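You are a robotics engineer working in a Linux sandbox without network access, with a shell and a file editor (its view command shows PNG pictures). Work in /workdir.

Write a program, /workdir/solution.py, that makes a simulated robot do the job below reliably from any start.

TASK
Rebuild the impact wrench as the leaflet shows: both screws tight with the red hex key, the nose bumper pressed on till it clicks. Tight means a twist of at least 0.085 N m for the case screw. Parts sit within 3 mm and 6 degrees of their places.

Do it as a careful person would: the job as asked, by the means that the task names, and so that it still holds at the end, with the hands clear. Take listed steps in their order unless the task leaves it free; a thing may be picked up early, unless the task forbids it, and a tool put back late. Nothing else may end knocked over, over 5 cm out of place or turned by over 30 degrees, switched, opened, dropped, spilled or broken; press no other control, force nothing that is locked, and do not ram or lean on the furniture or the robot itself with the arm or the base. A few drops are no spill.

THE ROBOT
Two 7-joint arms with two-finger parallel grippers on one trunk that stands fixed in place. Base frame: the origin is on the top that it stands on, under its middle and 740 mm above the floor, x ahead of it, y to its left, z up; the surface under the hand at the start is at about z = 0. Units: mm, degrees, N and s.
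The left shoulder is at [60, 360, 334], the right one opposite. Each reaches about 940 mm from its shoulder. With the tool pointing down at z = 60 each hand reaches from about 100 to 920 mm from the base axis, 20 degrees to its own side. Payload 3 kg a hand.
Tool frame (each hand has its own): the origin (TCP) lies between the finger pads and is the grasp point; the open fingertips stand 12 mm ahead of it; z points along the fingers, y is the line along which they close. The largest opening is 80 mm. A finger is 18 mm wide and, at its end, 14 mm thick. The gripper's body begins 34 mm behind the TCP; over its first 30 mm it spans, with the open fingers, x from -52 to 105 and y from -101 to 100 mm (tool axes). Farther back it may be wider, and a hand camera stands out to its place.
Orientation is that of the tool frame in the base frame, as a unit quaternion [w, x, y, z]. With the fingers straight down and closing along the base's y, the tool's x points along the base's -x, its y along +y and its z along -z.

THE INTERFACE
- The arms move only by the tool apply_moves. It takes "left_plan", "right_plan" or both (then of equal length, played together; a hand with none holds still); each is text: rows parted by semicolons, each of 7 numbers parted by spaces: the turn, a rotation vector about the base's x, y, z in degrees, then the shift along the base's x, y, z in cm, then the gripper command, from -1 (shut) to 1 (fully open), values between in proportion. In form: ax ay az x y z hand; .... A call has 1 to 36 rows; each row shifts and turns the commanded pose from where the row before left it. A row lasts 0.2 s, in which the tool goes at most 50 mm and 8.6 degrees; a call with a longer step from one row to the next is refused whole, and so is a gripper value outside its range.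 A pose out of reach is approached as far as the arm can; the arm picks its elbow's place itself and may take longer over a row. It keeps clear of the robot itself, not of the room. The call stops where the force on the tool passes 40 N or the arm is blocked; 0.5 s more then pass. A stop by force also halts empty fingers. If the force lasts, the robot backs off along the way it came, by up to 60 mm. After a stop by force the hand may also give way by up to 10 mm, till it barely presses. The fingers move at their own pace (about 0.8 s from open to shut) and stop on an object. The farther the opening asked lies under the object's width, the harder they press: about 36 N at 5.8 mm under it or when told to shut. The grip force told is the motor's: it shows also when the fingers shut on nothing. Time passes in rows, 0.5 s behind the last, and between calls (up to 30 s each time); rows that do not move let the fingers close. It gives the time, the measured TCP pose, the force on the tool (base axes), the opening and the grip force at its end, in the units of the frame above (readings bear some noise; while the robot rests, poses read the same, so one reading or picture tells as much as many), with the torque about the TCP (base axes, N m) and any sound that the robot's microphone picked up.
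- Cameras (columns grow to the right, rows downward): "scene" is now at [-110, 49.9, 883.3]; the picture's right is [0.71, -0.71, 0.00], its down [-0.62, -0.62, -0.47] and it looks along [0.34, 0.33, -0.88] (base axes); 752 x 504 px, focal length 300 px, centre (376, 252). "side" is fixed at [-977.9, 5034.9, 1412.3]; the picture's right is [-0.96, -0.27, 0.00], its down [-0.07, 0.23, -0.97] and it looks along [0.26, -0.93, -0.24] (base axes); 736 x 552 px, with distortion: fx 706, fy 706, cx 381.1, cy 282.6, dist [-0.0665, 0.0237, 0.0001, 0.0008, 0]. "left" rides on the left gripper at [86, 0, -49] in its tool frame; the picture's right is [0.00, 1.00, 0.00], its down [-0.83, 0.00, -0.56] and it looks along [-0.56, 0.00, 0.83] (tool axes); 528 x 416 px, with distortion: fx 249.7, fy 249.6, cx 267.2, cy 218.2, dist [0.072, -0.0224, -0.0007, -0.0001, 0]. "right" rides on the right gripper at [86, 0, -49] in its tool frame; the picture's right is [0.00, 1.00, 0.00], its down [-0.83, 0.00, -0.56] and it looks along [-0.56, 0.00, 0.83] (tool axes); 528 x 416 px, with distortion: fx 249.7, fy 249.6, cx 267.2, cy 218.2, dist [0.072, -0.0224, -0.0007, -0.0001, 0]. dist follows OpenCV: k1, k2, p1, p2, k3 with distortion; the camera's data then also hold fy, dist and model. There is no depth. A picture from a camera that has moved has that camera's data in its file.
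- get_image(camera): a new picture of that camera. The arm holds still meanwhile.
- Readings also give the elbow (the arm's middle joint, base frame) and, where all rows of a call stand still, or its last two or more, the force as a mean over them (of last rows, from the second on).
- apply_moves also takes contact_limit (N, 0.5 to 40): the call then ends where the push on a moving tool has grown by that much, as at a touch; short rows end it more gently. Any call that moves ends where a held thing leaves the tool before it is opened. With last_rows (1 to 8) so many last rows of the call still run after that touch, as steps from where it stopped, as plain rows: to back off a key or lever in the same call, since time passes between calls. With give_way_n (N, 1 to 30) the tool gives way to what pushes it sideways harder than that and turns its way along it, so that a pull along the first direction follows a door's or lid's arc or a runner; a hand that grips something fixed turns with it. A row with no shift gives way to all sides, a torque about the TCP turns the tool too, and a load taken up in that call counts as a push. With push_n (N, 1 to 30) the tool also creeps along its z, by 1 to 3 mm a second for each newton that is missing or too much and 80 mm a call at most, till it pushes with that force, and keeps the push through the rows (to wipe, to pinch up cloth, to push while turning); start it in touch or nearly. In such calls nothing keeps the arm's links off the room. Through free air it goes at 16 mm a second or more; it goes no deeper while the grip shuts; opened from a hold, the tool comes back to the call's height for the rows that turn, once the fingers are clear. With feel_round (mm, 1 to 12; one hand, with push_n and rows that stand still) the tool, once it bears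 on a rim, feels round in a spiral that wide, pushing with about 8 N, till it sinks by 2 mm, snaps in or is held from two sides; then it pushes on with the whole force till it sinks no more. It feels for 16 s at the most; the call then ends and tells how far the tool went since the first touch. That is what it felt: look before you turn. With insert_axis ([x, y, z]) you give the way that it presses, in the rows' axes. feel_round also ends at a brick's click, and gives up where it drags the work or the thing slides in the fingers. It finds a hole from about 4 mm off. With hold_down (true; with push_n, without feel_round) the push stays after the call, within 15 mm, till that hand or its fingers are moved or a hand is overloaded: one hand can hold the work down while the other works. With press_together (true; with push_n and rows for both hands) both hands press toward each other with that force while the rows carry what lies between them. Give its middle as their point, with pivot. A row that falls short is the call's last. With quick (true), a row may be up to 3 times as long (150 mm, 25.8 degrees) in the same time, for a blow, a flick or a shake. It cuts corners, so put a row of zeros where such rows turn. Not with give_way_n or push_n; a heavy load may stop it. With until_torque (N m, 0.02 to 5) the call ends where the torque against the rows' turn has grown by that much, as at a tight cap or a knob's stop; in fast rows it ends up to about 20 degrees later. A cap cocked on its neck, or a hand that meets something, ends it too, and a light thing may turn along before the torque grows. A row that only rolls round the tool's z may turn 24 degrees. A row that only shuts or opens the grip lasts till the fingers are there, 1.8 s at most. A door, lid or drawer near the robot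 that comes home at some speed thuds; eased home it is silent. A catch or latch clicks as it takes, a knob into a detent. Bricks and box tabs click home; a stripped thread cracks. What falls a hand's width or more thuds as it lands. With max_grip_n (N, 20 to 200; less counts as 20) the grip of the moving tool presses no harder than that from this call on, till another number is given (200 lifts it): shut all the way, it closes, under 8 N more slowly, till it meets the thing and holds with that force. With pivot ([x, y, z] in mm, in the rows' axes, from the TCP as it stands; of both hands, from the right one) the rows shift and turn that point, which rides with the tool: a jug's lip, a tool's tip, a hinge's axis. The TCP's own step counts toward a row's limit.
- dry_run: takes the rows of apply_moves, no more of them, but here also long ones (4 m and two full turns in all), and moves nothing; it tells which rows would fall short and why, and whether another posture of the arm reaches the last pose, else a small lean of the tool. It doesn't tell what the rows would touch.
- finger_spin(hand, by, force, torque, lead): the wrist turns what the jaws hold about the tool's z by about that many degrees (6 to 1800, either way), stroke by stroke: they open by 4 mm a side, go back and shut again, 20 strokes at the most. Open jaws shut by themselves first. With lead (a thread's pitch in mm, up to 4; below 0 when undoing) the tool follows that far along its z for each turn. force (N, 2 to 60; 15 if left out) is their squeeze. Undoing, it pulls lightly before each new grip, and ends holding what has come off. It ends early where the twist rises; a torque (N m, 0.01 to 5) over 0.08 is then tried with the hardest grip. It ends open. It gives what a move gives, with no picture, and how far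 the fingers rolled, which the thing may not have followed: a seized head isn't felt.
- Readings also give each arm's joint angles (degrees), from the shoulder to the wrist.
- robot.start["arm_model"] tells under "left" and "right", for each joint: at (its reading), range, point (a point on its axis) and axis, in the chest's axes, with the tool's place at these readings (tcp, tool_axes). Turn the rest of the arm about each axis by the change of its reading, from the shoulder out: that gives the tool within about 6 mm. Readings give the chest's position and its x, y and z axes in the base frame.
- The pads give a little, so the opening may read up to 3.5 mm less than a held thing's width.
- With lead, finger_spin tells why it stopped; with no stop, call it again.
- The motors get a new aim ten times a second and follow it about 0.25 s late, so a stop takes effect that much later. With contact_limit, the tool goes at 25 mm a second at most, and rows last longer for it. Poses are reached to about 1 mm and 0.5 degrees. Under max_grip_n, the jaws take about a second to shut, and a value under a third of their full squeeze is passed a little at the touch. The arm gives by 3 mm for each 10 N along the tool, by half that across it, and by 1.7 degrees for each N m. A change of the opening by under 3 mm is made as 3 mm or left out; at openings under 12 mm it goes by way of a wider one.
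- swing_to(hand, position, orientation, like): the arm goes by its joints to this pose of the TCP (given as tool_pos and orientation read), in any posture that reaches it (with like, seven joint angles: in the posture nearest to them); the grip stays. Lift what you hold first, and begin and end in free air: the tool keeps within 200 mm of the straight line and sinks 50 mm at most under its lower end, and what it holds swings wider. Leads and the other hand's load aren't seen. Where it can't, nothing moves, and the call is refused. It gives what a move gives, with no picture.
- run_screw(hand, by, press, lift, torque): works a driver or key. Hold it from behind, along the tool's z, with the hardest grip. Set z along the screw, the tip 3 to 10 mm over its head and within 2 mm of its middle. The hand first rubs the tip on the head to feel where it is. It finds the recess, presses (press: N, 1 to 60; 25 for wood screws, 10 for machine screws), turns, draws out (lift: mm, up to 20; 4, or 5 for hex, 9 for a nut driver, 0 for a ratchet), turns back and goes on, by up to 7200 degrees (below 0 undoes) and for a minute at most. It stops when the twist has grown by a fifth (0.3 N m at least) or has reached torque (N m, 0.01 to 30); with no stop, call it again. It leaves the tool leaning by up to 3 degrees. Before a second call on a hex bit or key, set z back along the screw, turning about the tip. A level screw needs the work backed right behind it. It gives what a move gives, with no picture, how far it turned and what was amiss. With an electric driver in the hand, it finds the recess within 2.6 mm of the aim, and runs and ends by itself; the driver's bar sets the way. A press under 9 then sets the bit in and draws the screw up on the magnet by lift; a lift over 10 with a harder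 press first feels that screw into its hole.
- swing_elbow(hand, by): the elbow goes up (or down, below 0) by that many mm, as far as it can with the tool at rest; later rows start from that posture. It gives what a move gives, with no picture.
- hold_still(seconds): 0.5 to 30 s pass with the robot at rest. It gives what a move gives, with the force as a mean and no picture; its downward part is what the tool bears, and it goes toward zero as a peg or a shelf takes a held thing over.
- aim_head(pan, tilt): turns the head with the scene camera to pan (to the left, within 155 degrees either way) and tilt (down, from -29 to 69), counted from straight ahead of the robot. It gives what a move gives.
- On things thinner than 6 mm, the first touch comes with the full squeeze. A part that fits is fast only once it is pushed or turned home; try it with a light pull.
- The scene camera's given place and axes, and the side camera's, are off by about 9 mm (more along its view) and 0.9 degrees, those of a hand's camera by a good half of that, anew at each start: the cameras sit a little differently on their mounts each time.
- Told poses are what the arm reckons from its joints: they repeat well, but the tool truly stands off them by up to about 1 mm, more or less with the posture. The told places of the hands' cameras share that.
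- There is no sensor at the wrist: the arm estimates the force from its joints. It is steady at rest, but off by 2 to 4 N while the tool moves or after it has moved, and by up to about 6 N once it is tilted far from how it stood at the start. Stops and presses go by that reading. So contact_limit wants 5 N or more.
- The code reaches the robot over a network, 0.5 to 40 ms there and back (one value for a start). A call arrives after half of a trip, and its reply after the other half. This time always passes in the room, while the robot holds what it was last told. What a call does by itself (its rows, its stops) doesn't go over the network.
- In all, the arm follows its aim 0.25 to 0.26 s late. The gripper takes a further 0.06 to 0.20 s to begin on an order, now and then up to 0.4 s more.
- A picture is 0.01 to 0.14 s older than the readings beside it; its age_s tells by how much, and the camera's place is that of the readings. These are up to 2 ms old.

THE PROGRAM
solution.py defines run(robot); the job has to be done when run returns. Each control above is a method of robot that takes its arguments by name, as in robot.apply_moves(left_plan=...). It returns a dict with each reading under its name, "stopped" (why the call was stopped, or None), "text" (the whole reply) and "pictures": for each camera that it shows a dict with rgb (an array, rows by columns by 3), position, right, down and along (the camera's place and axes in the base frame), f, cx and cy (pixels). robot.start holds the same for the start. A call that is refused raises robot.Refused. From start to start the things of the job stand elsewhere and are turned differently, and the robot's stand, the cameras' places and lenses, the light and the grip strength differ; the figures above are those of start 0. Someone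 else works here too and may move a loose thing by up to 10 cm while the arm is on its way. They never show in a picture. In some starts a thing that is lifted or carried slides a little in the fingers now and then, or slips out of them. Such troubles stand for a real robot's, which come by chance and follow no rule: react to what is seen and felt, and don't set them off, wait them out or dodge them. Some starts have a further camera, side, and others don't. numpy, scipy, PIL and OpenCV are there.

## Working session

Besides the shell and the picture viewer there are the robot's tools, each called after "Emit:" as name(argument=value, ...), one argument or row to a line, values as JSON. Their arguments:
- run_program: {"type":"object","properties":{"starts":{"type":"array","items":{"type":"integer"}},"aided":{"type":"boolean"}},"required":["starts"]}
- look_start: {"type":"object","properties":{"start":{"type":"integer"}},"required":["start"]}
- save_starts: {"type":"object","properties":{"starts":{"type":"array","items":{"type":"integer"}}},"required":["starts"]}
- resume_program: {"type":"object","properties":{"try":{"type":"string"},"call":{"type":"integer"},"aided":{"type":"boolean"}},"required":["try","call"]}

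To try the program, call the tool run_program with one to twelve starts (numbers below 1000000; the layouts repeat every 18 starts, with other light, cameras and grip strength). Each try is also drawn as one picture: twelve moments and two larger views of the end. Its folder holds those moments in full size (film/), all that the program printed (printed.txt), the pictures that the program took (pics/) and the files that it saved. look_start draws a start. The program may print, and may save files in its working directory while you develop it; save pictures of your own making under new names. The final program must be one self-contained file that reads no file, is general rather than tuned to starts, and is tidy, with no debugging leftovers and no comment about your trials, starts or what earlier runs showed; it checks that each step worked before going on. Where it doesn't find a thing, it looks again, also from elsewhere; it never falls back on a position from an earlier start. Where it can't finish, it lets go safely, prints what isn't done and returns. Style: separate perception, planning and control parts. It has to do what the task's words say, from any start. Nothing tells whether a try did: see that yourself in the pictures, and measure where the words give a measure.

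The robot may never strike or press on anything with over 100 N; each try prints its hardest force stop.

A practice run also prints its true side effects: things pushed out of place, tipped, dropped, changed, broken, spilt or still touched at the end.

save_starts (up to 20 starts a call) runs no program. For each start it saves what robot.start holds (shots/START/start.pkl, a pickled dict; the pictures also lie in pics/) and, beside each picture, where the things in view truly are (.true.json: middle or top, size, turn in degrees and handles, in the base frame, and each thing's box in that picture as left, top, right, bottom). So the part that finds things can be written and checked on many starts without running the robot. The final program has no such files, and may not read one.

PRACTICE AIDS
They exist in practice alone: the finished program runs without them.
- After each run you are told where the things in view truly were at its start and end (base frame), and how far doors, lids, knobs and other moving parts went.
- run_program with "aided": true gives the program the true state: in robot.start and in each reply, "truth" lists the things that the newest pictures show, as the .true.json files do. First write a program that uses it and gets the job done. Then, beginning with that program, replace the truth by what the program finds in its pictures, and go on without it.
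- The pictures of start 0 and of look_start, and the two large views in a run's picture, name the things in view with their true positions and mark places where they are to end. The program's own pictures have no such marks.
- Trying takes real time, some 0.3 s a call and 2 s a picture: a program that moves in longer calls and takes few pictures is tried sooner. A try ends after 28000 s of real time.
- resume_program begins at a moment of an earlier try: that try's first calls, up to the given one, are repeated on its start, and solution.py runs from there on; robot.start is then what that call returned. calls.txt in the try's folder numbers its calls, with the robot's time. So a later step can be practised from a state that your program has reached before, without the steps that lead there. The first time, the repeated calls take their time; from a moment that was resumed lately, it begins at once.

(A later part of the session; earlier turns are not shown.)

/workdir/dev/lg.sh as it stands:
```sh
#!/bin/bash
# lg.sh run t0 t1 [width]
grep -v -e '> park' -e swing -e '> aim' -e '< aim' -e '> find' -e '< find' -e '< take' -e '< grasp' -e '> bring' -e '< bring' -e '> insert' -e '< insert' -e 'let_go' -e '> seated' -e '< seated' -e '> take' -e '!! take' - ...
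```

```bash
cd /workdir && ls runs/055_start141/*.pkl | sed 's/.*\///' | awk -F_ '$1>=360 && $1<=620' | tr '\n' ' '; ls dev; awk '$1>=995 && $1<=1330' runs/055_start141/log.txt | grep -v "WAY\|LEVEL\|> aim\|< aim\|grip m" | cut -c1-250 | head -150
```

```text
0365_seated.pkl 0372_find_key.pkl 0374_find_key.pkl 0385_aim_key.pkl 0387_aim_key.pkl 0394_find_key.pkl 0402_find_key.pkl 0404_find_key.pkl 0415_aim_key.pkl 0417_aim_key.pkl 0424_draw_out_key.pkl 0427_draw_out_key.pkl 0430_draw_out_key.pkl 0435_aim_key.pkl 0437_aim_key.pkl 0444_draw_out_key.pkl 0447_draw_out_key.pkl 0450_draw_out_key.pkl 0455_aim_key.pkl 0457_aim_key.pkl 0464_draw_out_key.pkl 0467_draw_out_key.pkl 0470_draw_out_key.pkl 0475_aim_key.pkl 0477_aim_key.pkl 0484_draw_out_key.pkl 0487_draw_out_key.pkl 0490_draw_out_key.pkl 0495_aim_key.pkl 0497_aim_key.pkl 0504_draw_out_key.pkl 0507_draw_out_key.pkl 0510_draw_out_key.pkl 0515_aim_key.pkl 0517_aim_key.pkl 0524_draw_out_key.pkl 0527_draw_out_key.pkl 0530_draw_out_key.pkl 0535_aim_key.pkl 0537_aim_key.pkl 0544_draw_out_key.pkl 0547_draw_out_key.pkl 0550_draw_out_key.pkl 0555_aim_key.pkl 0557_aim_key.pkl 0564_draw_out_key.pkl 0567_draw_out_key.pkl 0570_draw_out_key.pkl 0575_aim_key.pkl 0577_aim_key.pkl 0584_draw_out_key.pkl 0587_draw_out_key.pkl 0590_draw_out_key.pkl 0596_aim_key.pkl 0598_aim_key.pkl 0602_insert_key.pkl 0608_find_key.pkl 0611_find_key.pkl 0613_find_key.pkl ayaw.py
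ayaw2.py
bundle.py
cal2.pkl
crop.py
d_plan_old.py
depth.py
det10.pkl
dims.py
e1.py
e10.py
e11.py
e12.py
e13.py
e14.py
e15.py
e16.py
e2.py
e3.py
e4.py
e5.py
e6.py
e7.py
e8.py
e9.py
ed.py
ins.py
ins2.py
kin0.py
kl.sh
lg.sh
lib0.py
mk.sh
mont.py
mounts.pkl
off.py
padcal.pkl
pre.py
res.py
rs.py
rs2.pkl
rs2.py
rs3.py
rs4.py
rs5.py
sh1.py
show.py
side.py
side2.py
side3.py
side4.py
side5.py
slides.py
slips.py
src_v1
src_v10
src_v11
src_v2
src_v3
src_v4
src_v5
src_v6
src_v7
src_v8
src_v9
stub.py
t10.py
t11.py
t12.py
t13.py
t14.py
t15.py
t16.py
t17.py
t18.py
t19.py
t20.py
t21.py
t22.py
t23.py
t24.py
t25.py
t26.py
t27.py
t28.py
t29.py
t3.py
t30.py
t31.py
t32.py
t33.py
t34.py
t35.py
t36.py
t37.py
t4.py
t40.py
t41.py
t42.py
t43.py
t44.py
t45.py
t46.py
t5.py
t50.py
t51.py
t52.py
t53.py
t54.py
t55.py
t56.py
t57.py
t58.py
t6.py
t7.py
t8.py
t9.py
t_kin.py
t_kin2.py
tr.py
trace.py
unused.py
vis.py
vis2.py
w1.py
x_aided.py
x_cut.py
x_cut2.py
x_cut3.py
x_drop.py
x_fall.py
x_key.py
x_keydrop.py
x_res.py
x_slip.py
x_tip.py
yaws.py
1001.0    #539 run_s l <284.6 -57.5 239.6 y139.8 t1.1> F [0.8 0.  2.3] gap 15.1 {'by': 4000, 'press': 10, 'lift': 5, 'torque': 0.15}  turned: 78.0 | stopped: the twist has grown
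1002.1    #540 apply l <285.3 -57.2 249.2 y139.8 t1.2> F [0.7 0.3 0.2] gap 15.1   
1002.1    > draw_out left seat<285.6 -59.6 141.0 y89.9 t0.0>
1003.0      #541 apply l <285.3 -57.2 255.3 y139.8 t1.2> F [ 1.2 -0.3  0.2] gap 15.1   
1003.9      #543 apply l <284.9 -56.7 280.4 y139.8 t1.2> F [ 1.4 -1.2 -0.1] gap 15.1   
1004.9      #546 apply l <284.8 -56.5 305.9 y139.8 t1.2> F [ 0.7 -1.1  0.5] gap 15.1   
1005.8      #549 apply l <284.8 -56.7 330.6 y139.8 t1.1> F [ 1.8 -1.1  0.6] gap 15.1   
1005.8      REGRIP m0.65 [ 0.1 -0.  -0.4  0.1  0.4 -0. ] 
1005.8    > bring left seat<285.6 -59.6 141.0 y89.9 t0.0>
1007.9      #552 apply l <285.7 -59.7 309.4 y120.2 t0.9> F [ 1.2 -1.1  1.7] gap 15.1   
1009.0      #553 swing l <285.3 -59.8 309.8 y119.7 t0.9> F [ 0.6 -0.4  1.8] gap 15.1  dq2 
1009.0    < bring <285.6 -59.6 141.0 y-60.0 t0.0>
1009.0      measure hammer case m0.59 [-2.2 -0.4 -0.6 -0.  -0.  -3. ] 
1010.9    #556 apply l <285.6 -59.4 253.8 y117.1 t0.8> F [ 0.6 -1.5  0.8] gap 15.1   
1010.9      measure hammer case m0.52 [-2.2  0.1 -0.5 -0.  -0.  -3. ] 
1011.8    #558 apply l <285.6 -58.8 252.1 y117.1 t0.8> F [ 0.3 -1.6  1.1] gap 15.1   
1030.5    #559 run_s l <285.8 -60.0 239.2 y-106.3 t1.9> F [ 1.9 -1.3  1.4] gap 15.1 {'by': 4000, 'press': 10, 'lift': 5, 'torque': 0.15}  turned: 5.0 | stopped: the twist has grown
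1031.6    #560 apply l <285.7 -59.7 249.4 y-106.3 t2.1> F [ 2.1 -1.4 -0.9] gap 15.1   
1031.6    > draw_out left seat<285.6 -59.6 141.0 y89.9 t0.0>
1032.5      #561 apply l <286.0 -59.8 254.9 y-106.3 t2.1> F [ 2.  -1.4 -1.2] gap 15.1   
1033.5      #563 apply l <286.0 -59.6 280.2 y-106.3 t2.1> F [ 1.7 -1.2 -0.9] gap 15.1   
1034.4      #566 apply l <285.6 -59.4 305.1 y-106.3 t2.1> F [ 1.4 -0.8 -0.2] gap 15.1   
1035.4      #569 apply l <285.6 -59.2 330.0 y-106.4 t2.0> F [ 0.9 -0.4  0.2] gap 15.1   
1035.4      REGRIP m0.60 [ 0.9  0.1 -0.5 -0.1  0.1 -0.2] 
1035.4  > tighten seat<-41.0 0.0 71.0 y-0.0 t0.0>
1035.4    > bring left seat<285.5 -141.6 141.0 y89.9 t0.0>
1039.5      #572 apply l <285.6 -141.5 308.8 y150.0 t1.1> F [ 1.  -0.1  0.5] gap 15.1   
1040.8      #573 swing l <284.6 -140.8 308.6 y150.2 t1.0> F [ 1.4 -0.5  0.6] gap 15.1  dq3 
1040.8    < bring <285.5 -141.6 141.0 y-29.8 t0.0>
1040.8      measure hammer case m0.66 [-1.9  0.2 -0.1 -0.  -0.  -2.9] 
1042.7    #576 apply l <281.3 -140.6 254.0 y147.1 t1.1> F [ 2.2 -1.8  1.6] gap 15.1   
1042.7      measure hammer case m0.62 [-2.1  0.   0.3 -0.  -0.  -3. ] 
1043.6    #578 apply l <279.9 -141.5 252.5 y146.5 t1.1> F [ 2.5 -1.6  1.3] gap 15.1   
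1063.3    #579 run_s l <277.1 -137.0 179.0 y144.4 t22.9> F [ 1.  -3.   1.2] gap 17.6 {'by': 4000, 'press': 10, 'lift': 5, 'torque': 0.15}  stops so far: 1, the hardest at 43 N | stopped: the force on the tool passed its limit at 43 N (the readings ar
1064.4    #580 apply l <275.9 -136.4 180.2 y144.2 t23.0> F [  5.  -18.1 -17.5] gap 17.6   stops so far: 1, the hardest at 43 N
1064.4    > draw_out left seat<285.5 -141.6 141.0 y89.9 t0.0>
1067.1      #581 apply l <275.1 -133.6 254.2 y144.6 t23.5> F [ 0.9 -1.3  0.7] gap 14.4   stops so far: 1, the hardest at 43 N
1068.0      #583 apply l <274.9 -133.2 278.9 y144.6 t23.3> F [ 1.3 -0.4  0.9] gap 14.4   stops so far: 1, the hardest at 43 N
1069.0      #586 apply l <274.8 -133.2 303.5 y144.6 t23.3> F [ 1.9 -1.  -0.3] gap 14.4   stops so far: 1, the hardest at 43 N
1069.9      #589 apply l <274.5 -132.8 328.2 y144.6 t23.3> F [ 1.9 -1.6  0.2] gap 14.4   stops so far: 1, the hardest at 43 N
1069.9      REGRIP m0.70 [  1.1  -0.3   6.9   1.6 -18.6   0. ] 
1069.9    > put left seat<223.3 -285.2 4.0 y30.6 t0.0>
1069.9      > insert left seat<223.3 -285.2 4.0 y30.6 t0.0>
1069.9        > bring left seat<223.3 -285.2 4.0 y30.6 t0.0>
1069.9          !! bring Trouble('could not bring the red hex key to its place')
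1069.9        !! insert Trouble('could not bring the red hex key to its place')
1069.9      !! put Trouble('could not bring the red hex key to its place')
1069.9    > set_down left None
1069.9      > put left seat<223.3 -285.2 4.0 y-180.0 t0.0>
1069.9        > insert left seat<223.3 -285.2 4.0 y-180.0 t0.0>
1069.9          > bring left seat<223.3 -285.2 4.0 y-180.0 t0.0>
1078.3            #592 apply l <229.4 -285.6 213.9 y-0.7 t18.0> F [ 1.5 -1.3  0.5] gap 14.4   stops so far: 1, the hardest at 43 N
1079.2            #593 swing l <228.9 -285.7 264.2 y-0.8 t18.0> F [ 0.2 -1.5 -0.4] gap 14.4  dq1 stops so far: 1, the hardest at 43 N
1080.2            #594 swing l <230.2 -285.3 214.4 y-0.4 t17.9> F [ 1.4 -2.   2.1] gap 14.4  dq1 stops so far: 1, the hardest at 43 N
1080.2          < bring <223.3 -285.2 4.0 y-180.0 t0.0>
1080.2            measure fixture m0.73 [1.5 0.3 0.2 0.  0.  0.2] <224.8 -409.9 0.2 y0.2 t0.0>
1082.1          #597 apply l <231.2 -284.9 162.9 y0.1 t16.9> F [ 0.2 -2.   0.8] gap 14.4   stops so far: 1, the hardest at 43 N
1082.1            measure fixture m0.77 [ 1.3  0.2  0.2  0.  -0.   0. ] <224.6 -410.0 0.2 y0.0 t0.0>
1082.9          #599 apply l <231.1 -284.9 161.9 y0.1 t16.0> F [ 0.1 -2.1  0.7] gap 14.4   stops so far: 1, the hardest at 43 N
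1084.8          #600 apply l <231.3 -285.4 159.4 y0.2 t16.1> F [ 0.  -2.1  1.2] gap 14.4 {'contact_limit': 6}  stops so far: 1, the hardest at 43 N | stopped in row 7 (left hand): TOUCH
1086.3          #601 apply l <231.3 -285.0 159.5 y0.3 t16.0> F [ 0.4 -1.9  6.7] gap 14.4 {'push_n': 7}  stops so far: 1, the hardest at 43 N
1095.0          #603 apply l <228.4 -287.1 117.4 y-0.4 t16.7> F [ 1.3 -0.9  1.3] gap 14.4 {'push_n': 10, 'feel_round': 3}  the left tool went since the first touch: [-2.8, -2.0, -42.0] | stops so far: 1, the hardest at 43 N | stopped in row 3 (left h
1095.0        < insert <220.5 -289.4 4.0 y179.7 t0.0>
1095.0        > let_go left <220.5 -289.4 4.0 y179.7 t0.0>
1096.1          #604 apply l <228.5 -287.1 117.3 y-0.4 t16.7> F [ 1.3 -1.1  1. ] gap 22.3   stops so far: 1, the hardest at 43 N
1097.0          #605 apply l <228.4 -287.1 132.4 y-0.4 t16.7> F [ 0.9 -0.6  0.3] gap 22.3   stops so far: 1, the hardest at 43 N
1097.9          #607 apply l <228.3 -286.7 155.5 y-0.4 t16.7> F [ 0.6 -2.   0.3] gap 22.3   stops so far: 1, the hardest at 43 N
1097.9        < let_go key<220.5 -289.4 4.0 y179.7 t0.0>
1097.9        > find left key<220.5 -289.4 4.0 y179.7 t0.0>
1097.9          measure red hex key m0.62 [ 2.8  0.7  0.  -0.  -0.  -0.4] 
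1097.9        < find True
1097.9    > take key<223.3 -288.7 4.0 y179.2 t0.0> seat<285.5 -141.6 141.0 y89.9 t0.0>
1097.9      > grasp key<223.3 -288.7 4.0 y179.2 t0.0> Reach(left <223.3 -288.7 114.0 y179.2 t0.0> hover72 c29 q[  72.   30.    5.   99.   -3.   52. -103.])
1102.6        #609 swing l <223.7 -288.6 186.3 y179.1 t0.1> F [ 1.6 -1.3  0.2] gap 22.3  dq3 stops so far: 1, the hardest at 43 N
1103.7        #610 apply l <223.7 -288.6 186.3 y179.1 t0.1> F [ 1.6 -1.3  0.2] gap 31.7   stops so far: 1, the hardest at 43 N
1103.7        > find left key<223.3 -288.7 4.0 y179.2 t0.0>
1103.7          measure red hex key m0.74 [ 1.   0.3  0.  -0.   0.   0.2] 
1103.7        < find True
1104.8        #612 apply l <223.9 -289.1 160.8 y179.5 t0.4> F [ 1.8 -0.7  0.2] gap 31.7   stops so far: 1, the hardest at 43 N
1104.8        > find left key<224.3 -288.4 4.0 y179.4 t0.0>
1104.8          measure red hex key m0.71 [-0.2  0.1  0.   0.   0.   0.1] 
1104.8        < find True
1107.4        #615 apply l <223.7 -288.3 113.5 y179.5 t0.4> F [ 2.  -1.7  1.5] gap 31.7 {'contact_limit': 8}  stops so far: 1, the hardest at 43 N
1108.5        #616 apply l <223.8 -288.0 113.6 y179.7 t0.4> F [0.9 0.3 1.1] gap 15.1   stops so far: 1, the hardest at 43 N
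1110.1        #617 apply l <223.6 -288.1 160.5 y179.7 t0.2> F [ 1.7 -1.1 -1.8] gap 15.1   stops so far: 1, the hardest at 43 N
1111.4        #619 apply l <223.9 -288.1 230.0 y179.7 t0.2> F [ 0.8 -1.9 -1.1] gap 15.1   stops so far: 1, the hardest at 43 N
1111.4      < grasp True
1111.4    < take left
1111.4    > bring left seat<285.5 -141.6 141.0 y89.9 t0.0>
1113.5      #621 apply l <285.7 -142.7 311.0 y179.9 t0.2> F [ 1.  -2.   0.6] gap 15.1   stops so far: 1, the hardest at 43 N
1115.1      #622 swing l <285.6 -142.1 312.1 y179.9 t0.5> F [ 1.7 -1.9  0.3] gap 15.1  dq6 stops so far: 1, the hardest at 43 N
1115.1    < bring <285.5 -141.6 141.0 y179.9 t0.0>
1115.1      measure hammer case m0.59 [-3.5 -0.2 -0.3 -0.  -0.  -4.5] 
1117.0    #625 apply l <278.4 -142.8 256.4 y175.6 t0.9> F [ 1.2 -1.2  0.6] gap 15.1   stops so far: 1, the hardest at 43 N
1117.0      measure hammer case m0.58 [-3.4  0.1  0.1 -0.  -0.  -4.4] 
1117.9    #627 apply l <277.3 -141.6 254.3 y175.5 t0.4> F [ 0.7 -1.4  0.8] gap 15.1   stops so far: 1, the hardest at 43 N
1138.4    #628 run_s l <272.5 -136.8 183.3 y173.3 t21.0> F [-1.3 -3.3  1.6] gap 16.9 {'by': 4000, 'press': 10, 'lift': 5, 'torque': 0.15}  stops so far: 2, the hardest at 44 N | stopped: the force on the tool passed its limit at 44 N (the readings ar
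1139.5    #629 apply l <272.1 -136.5 183.7 y173.2 t21.0> F [  6.8 -17.9 -18.4] gap 16.6   stops so far: 2, the hardest at 44 N
1139.5    > draw_out left seat<285.5 -141.6 141.0 y89.9 t0.0>
1142.5      #630 apply l <271.5 -134.8 258.6 y173.6 t21.5> F [ 1.2 -2.3  0.1] gap 14.4   stops so far: 2, the hardest at 44 N
1143.4      #632 apply l <271.3 -134.3 284.0 y173.6 t21.5> F [ 0.6 -1.2 -0.5] gap 14.4   stops so far: 2, the hardest at 44 N
1144.3      #635 apply l <271.1 -134.2 308.9 y173.6 t21.5> F [ 0.5 -1.   0.3] gap 14.4   stops so far: 2, the hardest at 44 N
1145.3      #638 apply l <270.3 -133.7 334.1 y173.4 t21.5> F [ 0.7 -1.1  0.4] gap 14.4   stops so far: 2, the hardest at 44 N
1145.3      REGRIP m0.50 [ 4.1 -0.2 10.9  4.1 -9.5  0.3] 
1145.3    > put left seat<223.3 -285.2 4.0 y179.5 t0.0>
1145.3      > insert left seat<223.3 -285.2 4.0 y179.5 t0.0>
1145.3        > bring left seat<223.3 -285.2 4.0 y179.5 t0.0>
1148.3          #641 apply l <216.0 -285.3 220.5 y179.3 t10.1> F [ 1.4 -1.   0.8] gap 14.4   stops so far: 2, the hardest at 44 N
1149.2          #642 swing l <215.2 -285.3 270.5 y179.3 t10.1> F [ 0.6 -1.5  1. ] gap 14.4  dq1 stops so far: 2, the hardest at 44 N
1150.3          #643 swing l <215.7 -285.0 220.5 y179.4 t10.1> F [ 1.9 -1.   1.7] gap 14.4  dq1 stops so far: 2, the hardest at 44 N
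1150.3        < bring <223.3 -285.2 4.0 y179.5 t0.0>
1150.3          measure fixture m0.73 [ 1.7 -0.5  0.2 -0.  -0.   0.2] <225.0 -410.7 0.2 y0.2 t0.0>
1150.3        > bring left seat<223.3 -285.2 4.0 y179.5 t0.0>
1150.3          #646 dry left hand would fall short: row 2 (row 2: the arm would meet the other arm; short by 2.0 mm and 4.0 degrees; no clear posture reaches the last pose from here; it does with the tool turned by [-14.0, 0.0, -5.0] degrees about t
1150.3          #647 swing_to REFUSED swing_to was refused: it found no way there; nothing moved
1150.3          #648 dry left hand would fall short: row 2 (row 2: the arm would meet the other arm; short by 28.0 mm and 5.0 degrees; no clear posture reaches the last pose from here; it does with the tool turned by [-14.0, 0.0, -5.0] degrees about 
1151.5          #649 swing l <216.0 -284.3 270.4 y179.4 t10.1> F [ 0.6 -1.1  0.2] gap 14.4  dq1 stops so far: 2, the hardest at 44 N
1151.5          #650 swing_to REFUSED swing_to was refused: it found no way there; nothing moved
1152.3          #651 swing l <214.2 -284.9 242.2 y179.4 t14.8> F [ 0.5 -1.8  1.2] gap 14.4  dq3 stops so far: 2, the hardest at 44 N
1152.3          #652 swing_to REFUSED swing_to was refused: it found no way there; nothing moved
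1152.3          #653 dry left hand would fall short: row 1 (row 1: the arm would meet the other arm; short by 10.0 mm and 3.0 degrees; no clear posture reaches the last pose from here; it does with the tool turned by [-14.0, 0.0, -5.0] degrees about 
1152.3          #654 swing_to REFUSED swing_to was refused: it found no way there; nothing moved
1152.3          #655 swing_to REFUSED swing_to was refused: it found no way there; nothing moved
1152.3          #656 dry left hand would fall short: row 8, 15, 16 (row 8: the arm is stretched; short by 18.0 mm and 0.0 degrees; no clear posture reaches the last pose from here; it does with the tool turned by [-14.0, 0.0, -5.0] degrees about the 
1154.6          #657 swing l <363.1 -349.6 390.1 y179.7 t33.5> F [ 1.3 -0.2  2.1] gap 14.4  dq0 stops so far: 2, the hardest at 44 N
1154.6          #658 swing_to REFUSED swing_to was refused: it found no way there; nothing moved
1155.8          #659 swing l <288.2 -321.8 272.0 y-179.0 t23.0> F [ 0.8 -1.2  1.4] gap 14.4  dq1 stops so far: 2, the hardest at 44 N
1155.8          #660 swing_to REFUSED swing_to was refused: it found no way there; nothing moved
1155.8          #661 dry left hand would fall short: row 4 (row 4: the arm would meet the other arm; short by 22.0 mm and 0.0 degrees; no clear posture reaches the last pose from here; it does with the tool turned by [-14.0, 0.0, -5.0] degrees about 
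1155.8          #662 swing_to REFUSED swing_to was refused: it found no way there; nothing moved
1156.9          #663 swing l <242.6 -305.6 240.0 y179.1 t21.4> F [ 1.3 -1.3  0.5] gap 14.4  dq0 stops so far: 2, the hardest at 44 N
1156.9          #664 swing_to REFUSED swing_to was refused: it found no way there; nothing moved
1156.9          !! bring Trouble('could not bring the red hex key to its place')
1156.9        !! insert Trouble('could not bring the red hex key to its place')
1156.9      !! put Trouble('could not bring the red hex key to its place')
1156.9    > set_down left None
1156.9      > put left seat<223.3 -285.2 4.0 y0.0 t0.0>
1156.9        > insert left seat<223.3 -285.2 4.0 y0.0 t0.0>
1156.9          > bring left seat<223.3 -285.2 4.0 y0.0 t0.0>
1156.9            #665 dry left hand would fall short: row 17, 18, 19, 20, 21, 22, 23, 24, 25, 26, 27, 28, 29, 30, 31, 32, 33, 34 (row 17: the arm would meet the other arm; short by 1.0 mm and 6.0 degrees; another posture of the arm reaches the last 
1158.5            #666 swing l <243.4 -304.9 289.2 y179.3 t21.3> F [ 0.8 -0.7 -0.3] gap 14.4  dq0 stops so far: 2, the hardest at 44 N
1162.6            #667 swing l <233.5 -285.2 274.1 y-0.4 t20.0> F [ 1.5 -1.9 -0.2] gap 14.0  dq1 stops so far: 2, the hardest at 44 N
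1163.4            #668 swing l <233.4 -285.6 224.7 y-0.1 t20.3> F [-0.3 -1.4 -0.1] gap 14.0  dq1 stops so far: 2, the hardest at 44 N
1163.4          < bring <223.3 -285.2 4.0 y0.0 t0.0>
1163.4            measure fixture m0.75 [ 0.9  0.2 -0.1 -0.   0.   0. ] <224.2 -410.0 -0.1 y0.0 t0.0>
1165.2          #671 apply l <234.3 -285.6 174.5 y-0.2 t20.3> F [ 0.8 -1.   0.8] gap 14.0   stops so far: 2, the hardest at 44 N
1165.2            measure fixture m0.76 [ 1.4  0.2  0.1  0.  -0.   0.1] <224.7 -410.1 0.1 y0.1 t0.0>
1166.1          #673 apply l <235.5 -285.6 172.1 y-0.2 t20.3> F [ 0.6 -1.3  1.1] gap 14.0   stops so far: 2, the hardest at 44 N
1168.1          #674 apply l <235.7 -286.1 168.4 y-0.2 t20.3> F [ 0.4 -1.7  1.5] gap 14.0 {'contact_limit': 6}  stops so far: 2, the hardest at 44 N | stopped in row 8 (left hand): TOUCH
1169.7          #675 apply l <235.8 -286.0 168.4 y-0.1 t20.3> F [ 0.9 -1.4  6.7] gap 14.0 {'push_n': 7}  stops so far: 2, the hardest at 44 N
```

```bash
cd /workdir && cat dev/mont.py; cat dev/pre.py; cat runs/055_start141/calls.txt | sed -n 360,420p | cut -c1-150
```

```text
import sys,pickle,numpy as np,cv2
# mont.py out scale cols files...
out,sc,cols=sys.argv[1],float(sys.argv[2]),int(sys.argv[3])
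ims=[]
for f in sys.argv[4:]:
    if f.endswith('pkl'): im=pickle.load(open(f,'rb'))['pic']['rgb'][...,::-1]
    else: im=cv2.imread(f)
    if im.shape[1]==528: im=im[::-1,::-1]
    im=cv2.resize(np.ascontiguousarray(im),None,fx=sc,fy=sc,interpolation=cv2.INTER_CUBIC)
    cv2.putText(im,f.split('/')[-1],(4,16),0,0.5,(0,255,255),1)
    ims.append(im)
H=max(i.shape[0] for i in ims);W=max(i.shape[1] for i in ims)
M=np.zeros((H*((len(ims)+cols-1)//cols),W*cols,3),np.uint8)
for k,i in enumerate(ims): M[(k//cols)*H:(k//cols)*H+i.shape[0],(k%cols)*W:(k%cols)*W+i.shape[1]]=i
cv2.imwrite(out,M)
for f in ('src/a_head.py','src/b_shapes.py','src/b_parts.py','src/c_vision.py','src/c_eyes.py','src/d_plan.py','dev/vis.py'): exec(open('/workdir/'+f).read())
KINDS={k.name:k for k in COUNTS}
def tpose(t): return standing((*t['centre'][:2],t['foot_top_z'][0]),t['yaw'] if KINDS[t['name']].period else 0)
def truths(V):
    T={}
    for v in V:
        for t in v.d.get('truth',[]):
            if not any(length(np.subtract(t['centre'],o['centre']))<5 for o in T.setdefault(t['name'],[])): T[t['name']].append(t)
    return T
exec(open('/workdir/dev/vis2.py').read())
KINDS.update({k.name:k for k in FALLEN[::-1]})
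360 474.6 s apply_moves
361 475.7 s apply_moves
362 476.6 s apply_moves
363 476.6 s dry_run
364 477.7 s apply_moves
365 477.7 s get_image
366 479.9 s swing_to
367 482.3 s swing_to
368 485.5 s swing_to
369 488.6 s swing_to
370 490.9 s swing_to
371 492.0 s apply_moves
372 492.1 s get_image
373 493.1 s apply_moves
374 493.1 s get_image
375 493.2 s dry_run
376 495.7 s apply_moves
377 497.0 s apply_moves
378 498.5 s apply_moves
379 498.5 s dry_run
380 499.8 s apply_moves
381 500.8 s dry_run
382 502.5 s apply_moves
383 503.4 s swing_to
384 503.4 s dry_run
385 503.4 s get_image
386 505.2 s apply_moves
387 505.3 s get_image
388 506.1 s apply_moves
389 511.9 s apply_moves
390 513.0 s apply_moves
391 514.0 s apply_moves
392 514.0 s dry_run
393 514.9 s apply_moves
394 514.9 s get_image
395 517.5 s swing_to
396 520.8 s swing_to
397 522.9 s swing_to
398 525.6 s swing_to
399 528.0 s swing_to
400 529.9 s swing_to
401 531.8 s apply_moves
402 531.8 s get_image
403 532.9 s apply_moves
404 532.9 s get_image
405 532.9 s dry_run
406 535.4 s apply_moves
407 536.8 s apply_moves
408 538.3 s apply_moves
409 538.3 s dry_run
410 539.6 s apply_moves
411 539.7 s dry_run
412 543.8 s apply_moves
413 544.6 s swing_to
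414 544.6 s dry_run
415 544.6 s get_image
416 546.5 s apply_moves
417 546.6 s get_image
418 547.4 s apply_moves
419 610.0 s run_screw
420 611.2 s apply_moves
```

```bash
cd /workdir && R=runs/055_start141; python3 dev/mont.py m.png 1.2 3 $R/0356*.pkl $R/0358*.pkl $R/0365*.pkl $R/0415*.pkl $R/0417*.pkl $R/0575*.pkl; ls $R/film
```

```text
00_0s.png
01_95s.png
02_153s.png
03_305s.png
04_687s.png
05_1063s.png
06_1477s.png
07_1838s.png
08_2577s.png
09_3567s.png
10_3974s.png
11_4501s.png
```

View /workdir/m.png

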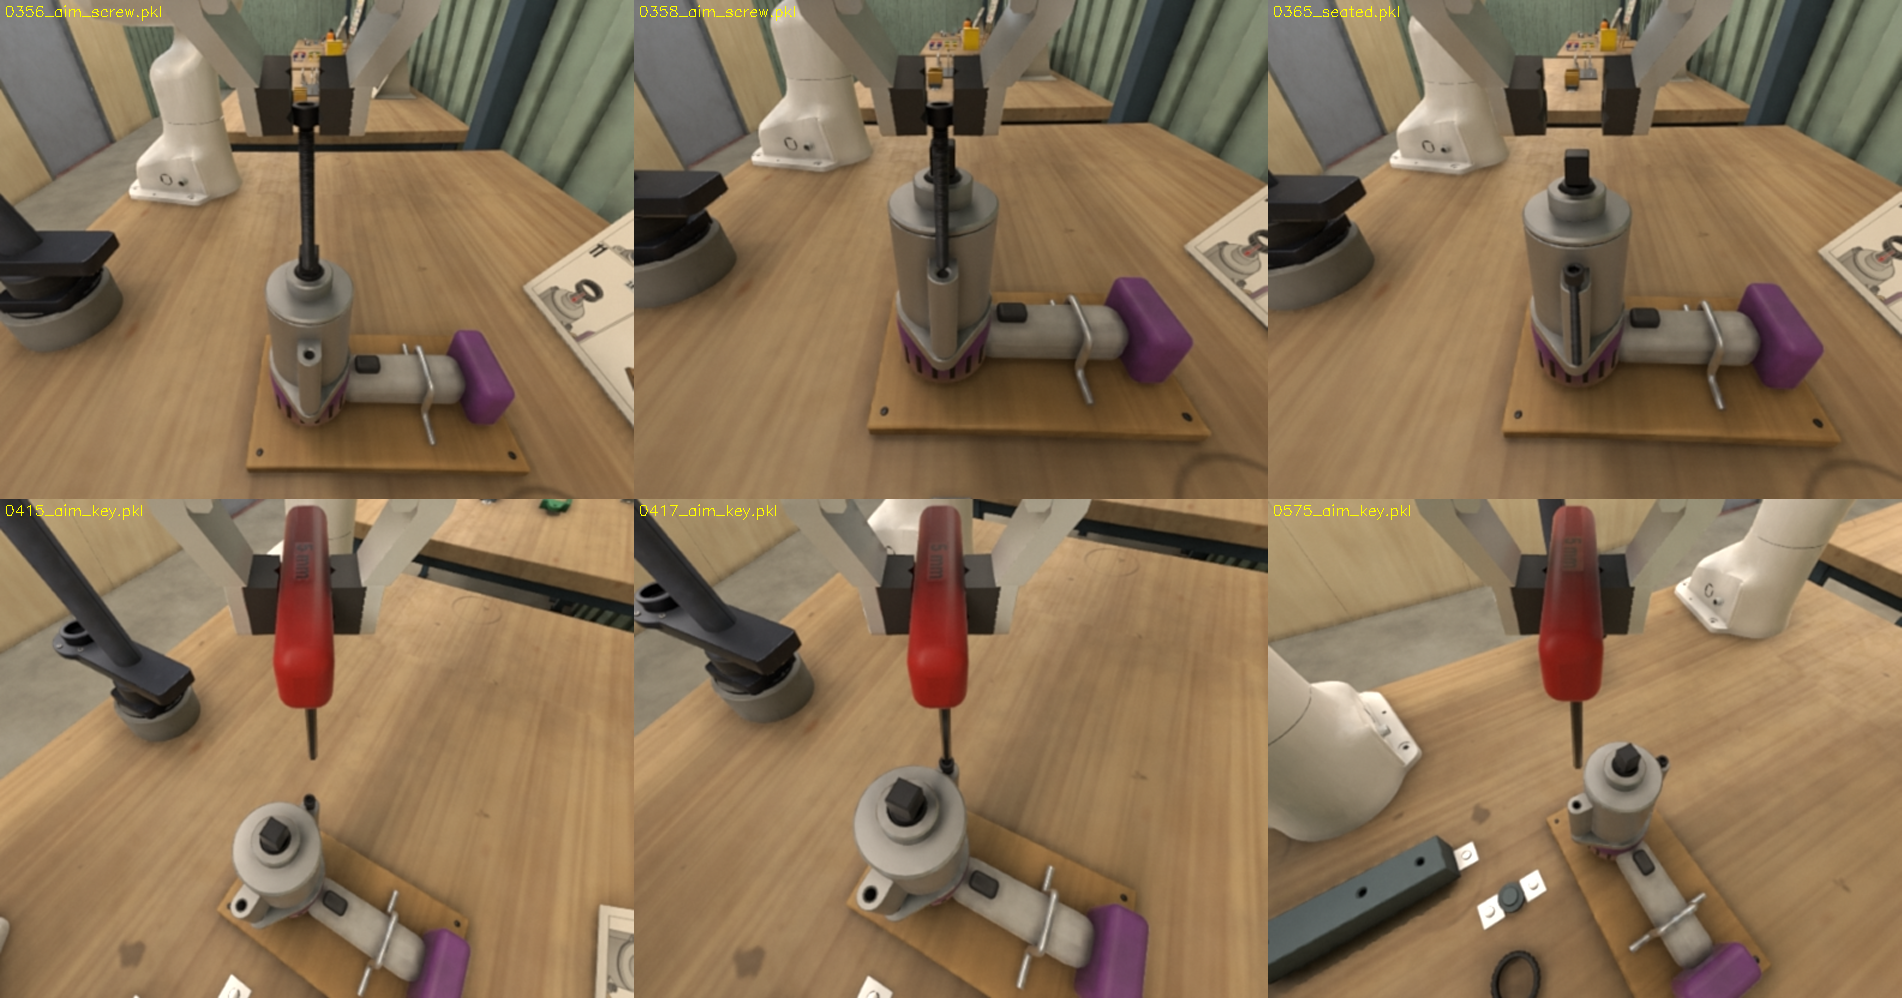

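```bash
cd /workdir && bash dev/lg.sh 055_start144 520 830 170 | grep -v "WAY\|LEVEL" | head -190
```

```text
530 #350 l <380.2 448.7 157.4 y-104.5 t0.2> F [-3.1 -0.1 -0.4] gap 48.2 
530 M hammer case m0.68 [-0.3 -0.1 0 0 0 0.1] 
532 #352 l <379.2 448.7 132.1 y-104.6 t0.2> F [-0.2 0.9 0.4] gap 48.2 
532 M hammer case m0.69 [0.4 0 0 0 0 0 ] 
535 #355 l <380.4 449 92.4 y-104.6 t0.2> F [-1.3 1.2 -1.8] gap 48.2 {cl: 8} 
536 #356 l <380.3 449 92.5 y-104.5 t0.2> F [-1.1 -1.2 0.4] gap 31.4 
537 #357 l <379.9 449 96.9 y-104.6 t0.2> F [-2.7 -1 -2.4] gap 31.4 
539 #359 l <379.6 449.1 212.2 y-104.6 t0.2> F [-0.4 -1.6 -2.5] gap 31.4 
541 #361 l <359.4 243 296.9 y-171.3 t0.3> F [-1 0.2 -1.2] gap 0 heard: thud | : the held thing left the tool
543 #362 l <359.5 243.2 296.8 y-171.2 t0.2> F [-1 -0.5 -0.3] gap 40 
543 !! bring Gone('the hammer case does not stay where it is meant to be')
543 !! insert Gone('the hammer case does not stay where it is meant to be')
543 > search <359.5 243.2 296.8 y-171.2 t0.2>
549 #364 l <396.6 221.4 250.9 y-30.2 t34.1> F [-2.8 -0.2 2.4] gap 80.1 
549 STOCK + case<369.7 263.6 0 y-51.9 t0> 
549 > fit hammer case seat<0 0 0 y90 t0>
549 > grasp case<369.7 263.6 0 y-51.9 t0> Reach(left <369.7 263.6 92.5 y8.1 t0> hover65 c38 q[18 -19 -1 169 -1 29 26.])
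555 #367 l <369.6 263.5 157.8 y8.3 t0.1> F [-1.6 -1.9 0.3] gap 47.9 
555 M hammer case m0.70 [0.7 -0.4 0 0 0 0.1] 
556 #369 l <370.8 263.8 132.1 y8.3 t0> F [-3.3 0 1.7] gap 47.9 
556 M hammer case m0.71 [0.1 0.2 0 0 0 -0.1] 
559 #372 l <370.6 263.4 92.5 y8.3 t0> F [-2.3 -0.1 0 ] gap 47.9 {cl: 8} 
560 #373 l <370.5 263.5 92.5 y8.3 t0.1> F [-2.8 1.2 2.5] gap 31.4 
561 #374 l <370.1 264 96.6 y8.3 t0.1> F [-2.4 0.3 -3.3] gap 31.4 
563 #376 l <369.5 264 212.8 y8.3 t0> F [-2.2 -0.5 -0.8] gap 31.4 
566 #378 l <284.7 151.3 294.8 y-29.5 t0.2> F [-3 0.5 0.9] gap 31.4 
566 grip m0.76 [-0.6 0 0.5 0 0 -0.2] 
566 M fixture m0.87 [-0.8 0 0 0 0 0 ] <283.4 150.8 70 y0.2 t0>
568 #382 l <283.2 151.4 278 y-30 t0.5> F [-0.3 1 -1.2] gap 31.4 
568 grip m0.77 [-0.6 0 0.5 0 0.1 -0.2] 
568 M fixture m0.83 [-0.9 -0.1 0 0 0 -0.1] <283.3 150.7 70 y0.1 t0>
569 #384 l <283.3 151.2 276.1 y-30 t0.5> F [-0.7 0.5 -1.1] gap 31.4 
577 #385 l <283.3 151.5 193.7 y-30 t0.5> F [-1.2 1.2 -2.3] gap 31.4 {cl: 6} 
581 #386 l <283.7 151.3 162.8 y-30 t0.4> F [-1.3 0.2 -2.9] gap 31.4 {cl: 6} T
582 #387 l <282.8 150.8 162.6 y-30 t0.5> F [-0.4 -0.7 0.3] gap 40.3 
583 #388 l <283 151.4 177.6 y-30 t0.5> F [-2.4 1 1 ] gap 40.3 
584 #390 l <282.5 152.6 216.9 y-30 t0.5> F [-0.5 -0.1 1.2] gap 40.3 
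584 M hammer case m0.72 [-1.1 0.1 -0.1 0.1 0.2 0.2] 
584 > fit case screw seat<41 0 5.5 y0 t0>
584 > grasp screw<224.2 -34.7 4 y0 t0> Reach(left <222.1 -32.5 79 y-45 t0> hover72 c36 q[82 -1 -14 152 -1 29 23.])
591 #394 l <222.4 -32.7 150.6 y-45 t0.1> F [-2.2 0.9 0.7] gap 26.3 
591 M case screw m0.73 [0.5 0.6 0 0 0 0 ] 
592 #396 l <222.4 -31.8 126.4 y-45 t0.1> F [-1.1 0 -0.1] gap 26.3 
592 M case screw m0.76 [0.2 0.2 0 0 0 0 ] 
595 #399 l <222.4 -31.4 79.5 y-45 t0.1> F [-3.3 0.9 -0.3] gap 26.3 {cl: 8} 
596 #400 l <222.4 -31.4 79.6 y-45 t0.1> F [-3.4 0.8 0 ] gap 8.7 
598 #401 l <221.5 -31.7 127.1 y-45 t0.1> F [-3 0.8 0.2] gap 8.7 
599 #403 l <221.8 -31.8 195.7 y-45 t0.3> F [-3.8 0.6 0.8] gap 8.7 
603 #405 l <283.2 106.4 277.9 y90.3 t0.4> F [-2.8 1.3 1.7] gap 8.7 
605 grip m0.74 [-0.1 0.1 0.2 -0.2 -0.6 0 ] 
605 M hammer case m0.70 [0.4 -0.1 -0.4 0 0 -0.3] 
607 #409 l <283.5 106 210 y90 t0.5> F [-1.7 1.2 1.2] gap 8.7 
607 grip m0.71 [0 0 0.1 -0.2 -0.1 0 ] 
607 M hammer case m0.74 [0.8 0.1 0 0 0 -0.4] 
608 #411 l <283.3 105.9 208.1 y89.8 t0.5> F [-1.7 2.2 0.8] gap 8.7 
615 #412 l <283.9 106.4 148.4 y89.8 t0.5> F [-3.1 -0.9 0.7] gap 8.7 {cl: 6} 
616 #413 l <283.4 106.5 147.9 y89.8 t0.2> F [-2.9 -1 2.4] gap 18.5  | : the force on the tool passed its limit at 45 N (the readings are from after the stop)
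617 #414 l <283.2 106.5 163.7 y89.9 t0.3> F [-1.6 -0.2 -1.2] gap 17.9 
618 #416 l <282.7 106.9 217.4 y89.9 t0.2> F [-3.2 2.2 0 ] gap 17.9 
618 M case screw m0.62 [0.5 -0.1 0.1 -0.1 0.1 0 ] 
618 > fit case screw seat<-41 0 5.5 y0 t0>
618 > grasp screw<223.9 -84.6 4 y0 t0> Reach(left <223.9 -81.6 79 y-90 t0> hover72 c73 q[59 5 11 143 -2 32 -19.])
634 #419 l <224.4 -82 150.8 y-90 t0.2> F [0 -1.9 2.2] gap 26 
634 M case screw m0.73 [0.8 0.7 0 0 0 0 ] 
635 #421 l <224.2 -80.6 125.5 y-90 t0.3> F [-2.3 2.6 0.5] gap 26 
635 M case screw m0.73 [0.4 0.1 0 0 0 0 ] 
638 #424 l <225.3 -81 79 y-90 t0.4> F [-2.7 -1.5 0 ] gap 26 {cl: 8} 
639 #425 l <225.2 -81 79.1 y-90 t0.4> F [-2.8 -1.7 0 ] gap 9 
641 #426 l <224.8 -80.5 126.5 y-90 t0.4> F [-3.3 -1.1 -0.9] gap 9 
642 #428 l <224.6 -80.1 194.8 y-90 t0.4> F [-3.1 -0.1 0.3] gap 9 
653 #430 l <392 105.2 348.8 y-93.7 t0.5> F [-2.5 0 0 ] gap 8.7 
658 #431 l <284.2 194.6 277.8 y-89.5 t0.4> F [-2.7 1.1 -0.2] gap 8.7 
689 grip m0.85 [-0.1 -0.3 0.7 -0.2 -0.5 0 ] 
689 M hammer case m0.62 [3.9 -0.6 -0.6 0 0 -4.1] 
691 #454 l <289.8 188.2 210.7 y86.2 t0.9> F [-4.1 0.1 2.3] gap 8.4 
691 grip m0.82 [0.1 -0.3 0.7 -0.1 0.1 0 ] 
691 M hammer case m0.57 [3.6 -0.6 -0.4 0 0 -1.4] 
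692 #456 l <288.1 188.6 208.1 y89 t0.4> F [-1 0.3 1.8] gap 8.4 
694 #457 l <287.7 188.2 205.3 y89 t0.4> F [-2.9 -0.2 1.2] gap 8.4 {cl: 6}  | T
695 #458 l <287.9 188.1 205.3 y89 t0.4> F [-3.5 0.5 6.8] gap 8.4 {push: 7} 
695 grip m0.81 [0.1 -0.3 0.6 -0.2 0.1 0 ] 
716 #460 l <289.3 189.9 153.9 y89.8 t2> F [-2 0.4 1.6] gap 8.1 {push: 10, feel: 3} went: [1.6, 1.7, -51.5] |  | : it sank and bears again, or is held from two sides
717 #461 l <289.3 189.9 153.8 y89.8 t2> F [-1.7 -0.1 0.8] gap 18.2 
718 #462 l <290 190 168.7 y89.8 t2> F [-1.8 0.4 -1.3] gap 18.2 
720 #464 l <290.7 189.6 217.5 y89.8 t2> F [-2.2 -0.5 -1.9] gap 18.2 
720 M case screw m0.80 [0 0.7 0.1 -0.3 -0.1 0 ] 
720 > grasp screw<289.7 190.8 69 y179.8 t0> Reach(right <290.4 195 145.1 y-100.2 t8> hover72 c117 q[66 22 3 105 -3 61 -190.])
739 #473 r <292.6 204.6 216.7 y-100.2 t8.2> F [-2.1 -2.7 1.4] gap 25.8 
739 M case screw m0.32 [3.8 -5.8 0 0 0 0 ] 
739 > search <289.7 190.8 69 y179.8 t0>
746 #476 r <289.9 234.2 251.1 y89.9 t34.3> F [-1.5 -2.2 0.1] gap 80.1 
760 #485 l <437.2 378.4 250.9 y-29.9 t34.3> F [-2 1.1 0.9] gap 80.1 
789 LEADS [<546 -509.2 0 y179.7 t0>]
789 LEADS [<254 -63 0 y89.3 t0> <242.9 237.8 0 y143.8 t0> <180.8 -227.7 0 y49.7 t0>]
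789 LEADS [<253.2 -133.1 0 y-90.5 t0> <252.9 -71.9 0 y91 t0>]
789 STOCK + screw<210.8 -542.8 0 y74.1 t0> 
789 > fit case screw seat<-41 0 5.5 y0 t0>
789 > grasp screw<210.8 -542.8 0 y74.1 t0> Reach(right <210.8 -542.8 12.7 y74.1 t0> hover65 c69 q[3 17 -67 160 -129 -21 -7.])
817 #512 r <210.8 -542.6 77.6 y74.3 t0.1> F [-1.4 -0.4 2.2] gap 33.9 
817 M fixture m0.07 [-2.6 -6.3 0 0 0 -0.1] <208.3 -549.1 0 y74 t0>
819 #515 r <210.6 -541.9 132 y74.3 t0.2> F [-0.8 -1.8 -0.3] gap 33.9 
820 #517 r <210.6 -542.3 142 y74.3 t0.1> F [-1.6 -1.6 0.6] gap 33.9 
820 > search <210.8 -542.8 0 y74.1 t0>
829 #521 r <232.7 -580.3 250.7 y-60.3 t34.3> F [-0.1 -1.7 1.6] gap 79.5 
829 LEADS [<100.6 -515.2 0 y-6 t0>]
```

```bash
cd /workdir && awk '$1>=640 && $1<=692' runs/055_start144/log.txt | cut -c1-260; R=runs/055_start144; python3 dev/mont.py m.png 1.2 3 $R/0408*.pkl $R/0410*.pkl $R/0417*.pkl $R/0453*.pkl $R/0455*.pkl $R/0465*.pkl
```

```text
 641.3        #426 apply l <224.8 -80.5 126.5 y-90.0 t0.4> F [-3.3 -1.1 -0.9] gap 9.0   stops so far: 1, the hardest at 45 N
 642.7        #428 apply l <224.6 -80.1 194.8 y-90.0 t0.4> F [-3.1 -0.1  0.3] gap 9.0   stops so far: 1, the hardest at 45 N
 642.7      < grasp True
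 642.7    < take left
 642.7    > insert left seat<283.1 191.8 75.5 y-89.7 t0.0>
 642.7      > bring left seat<283.1 191.8 75.5 y-89.7 t0.0>
 642.7        WAY 4 [  93.   94. -136.   20.   60.   63.  -86.]
 642.7        LEVEL 17 4 dq136
 653.0        #430 apply l <392.0 105.2 348.8 y-93.7 t0.5> F [-2.5  0.   0. ] gap 8.7   stops so far: 1, the hardest at 45 N
 658.2        #431 apply l <284.2 194.6 277.8 y-89.5 t0.4> F [-2.7  1.1 -0.2] gap 8.7   stops so far: 1, the hardest at 45 N
 658.2        WAY 4 [ 173.  175. -178.   -1.    5.   10.   -5.]
 665.1        #432 swing l <177.9 118.6 496.6 y-122.4 t55.8> F [-2.5  0.3 -0.2] gap 8.7  dq1 stops so far: 1, the hardest at 45 N
 667.1        #433 swing l <245.0 252.5 612.3 y-139.7 t80.4> F [-1.9  0.5  2.1] gap 8.7  dq0 stops so far: 1, the hardest at 45 N
 667.1        #434 swing_to REFUSED swing_to was refused: it found no way there; nothing moved
 668.6        #435 swing l <311.1 317.3 600.6 y-140.3 t65.9> F [-2.   0.5  1.2] gap 8.7  dq0 stops so far: 1, the hardest at 45 N
 670.0        #436 swing l <358.9 369.5 578.1 y-138.2 t58.1> F [-3.1  0.2  3. ] gap 8.7  dq1 stops so far: 1, the hardest at 45 N
 671.8        #437 swing l <353.8 429.8 617.8 y-132.2 t66.7> F [0.1 0.3 1.3] gap 8.7  dq14 stops so far: 1, the hardest at 45 N
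 671.8        #438 swing_to REFUSED swing_to was refused: it found no way there; nothing moved
 676.4        #439 swing l <326.5 456.1 512.1 y-152.4 t42.3> F [-1.  -0.9  1. ] gap 8.7  dq140 stops so far: 1, the hardest at 45 N
 678.7        #440 swing l <286.1 425.6 405.2 y178.4 t22.0> F [-0.7  0.2  1.6] gap 8.7  dq156 stops so far: 1, the hardest at 45 N
 678.7        #441 swing_to REFUSED swing_to was refused: it found no way there; nothing moved
 680.7        #442 swing l <231.0 385.2 305.1 y162.9 t25.1> F [-0.2 -0.2  1.7] gap 8.7  dq4 stops so far: 1, the hardest at 45 N
 680.7        #443 swing_to REFUSED swing_to was refused: it found no way there; nothing moved
 682.1        #444 swing l <203.7 376.4 274.6 y147.9 t43.8> F [-3.  -2.   2.2] gap 8.7  dq6 stops so far: 1, the hardest at 45 N
 682.1        #445 swing_to REFUSED swing_to was refused: it found no way there; nothing moved
 683.1        #446 swing l <196.7 379.2 262.8 y135.7 t56.3> F [-1.3 -0.2  3.3] gap 8.7  dq7 stops so far: 1, the hardest at 45 N
 683.1        #447 swing_to REFUSED swing_to was refused: it found no way there; nothing moved
 683.1        WAY 2 [  41. -110.    8.   21.  -48.  -66.  -62.]
 683.1        LEVEL None 2 dq110
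 684.6        #448 swing l <258.6 445.0 267.4 y123.9 t67.2> F [-2.  -0.9  3.1] gap 8.4  dq3 stops so far: 1, the hardest at 45 N
 684.6        #449 swing_to REFUSED swing_to was refused: it found no way there; nothing moved
 687.0        #450 swing l <276.3 390.6 244.1 y159.2 t65.8> F [-1.  -3.   2.1] gap 8.4  dq3 stops so far: 1, the hardest at 45 N
 689.2        #451 swing l <283.3 189.0 277.4 y90.2 t0.2> F [-2.1 -0.6 -1.2] gap 8.4  dq1 stops so far: 1, the hardest at 45 N
 689.2      < bring <283.1 191.8 75.5 y-179.7 t0.0>
 689.2      > aim left <283.1 191.8 75.5 y-179.7 t0.0> [shape <283.3 150.8 70.0 y-89.7 t0.0>]
 689.2        grip m0.85 [-0.1 -0.3  0.7 -0.2 -0.5  0. ] 
 689.2        measure hammer case m0.62 [ 3.9 -0.6 -0.6 -0.   0.  -4.1] 
 689.2      < aim <289.8 188.3 151.3 y86.2 t0.7>
 691.5      #454 apply l <289.8 188.2 210.7 y86.2 t0.9> F [-4.1  0.1  2.3] gap 8.4   stops so far: 1, the hardest at 45 N
 691.5      > aim left <283.1 191.8 75.5 y-179.7 t0.0> [shape <283.3 150.8 70.0 y-89.7 t0.0>]
 691.5        grip m0.82 [ 0.1 -0.3  0.7 -0.1  0.1  0. ] 
 691.5        measure hammer case m0.57 [ 3.6 -0.6 -0.4 -0.   0.  -1.4] 
 691.5      < aim <287.8 188.5 151.3 y88.9 t0.2>
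```

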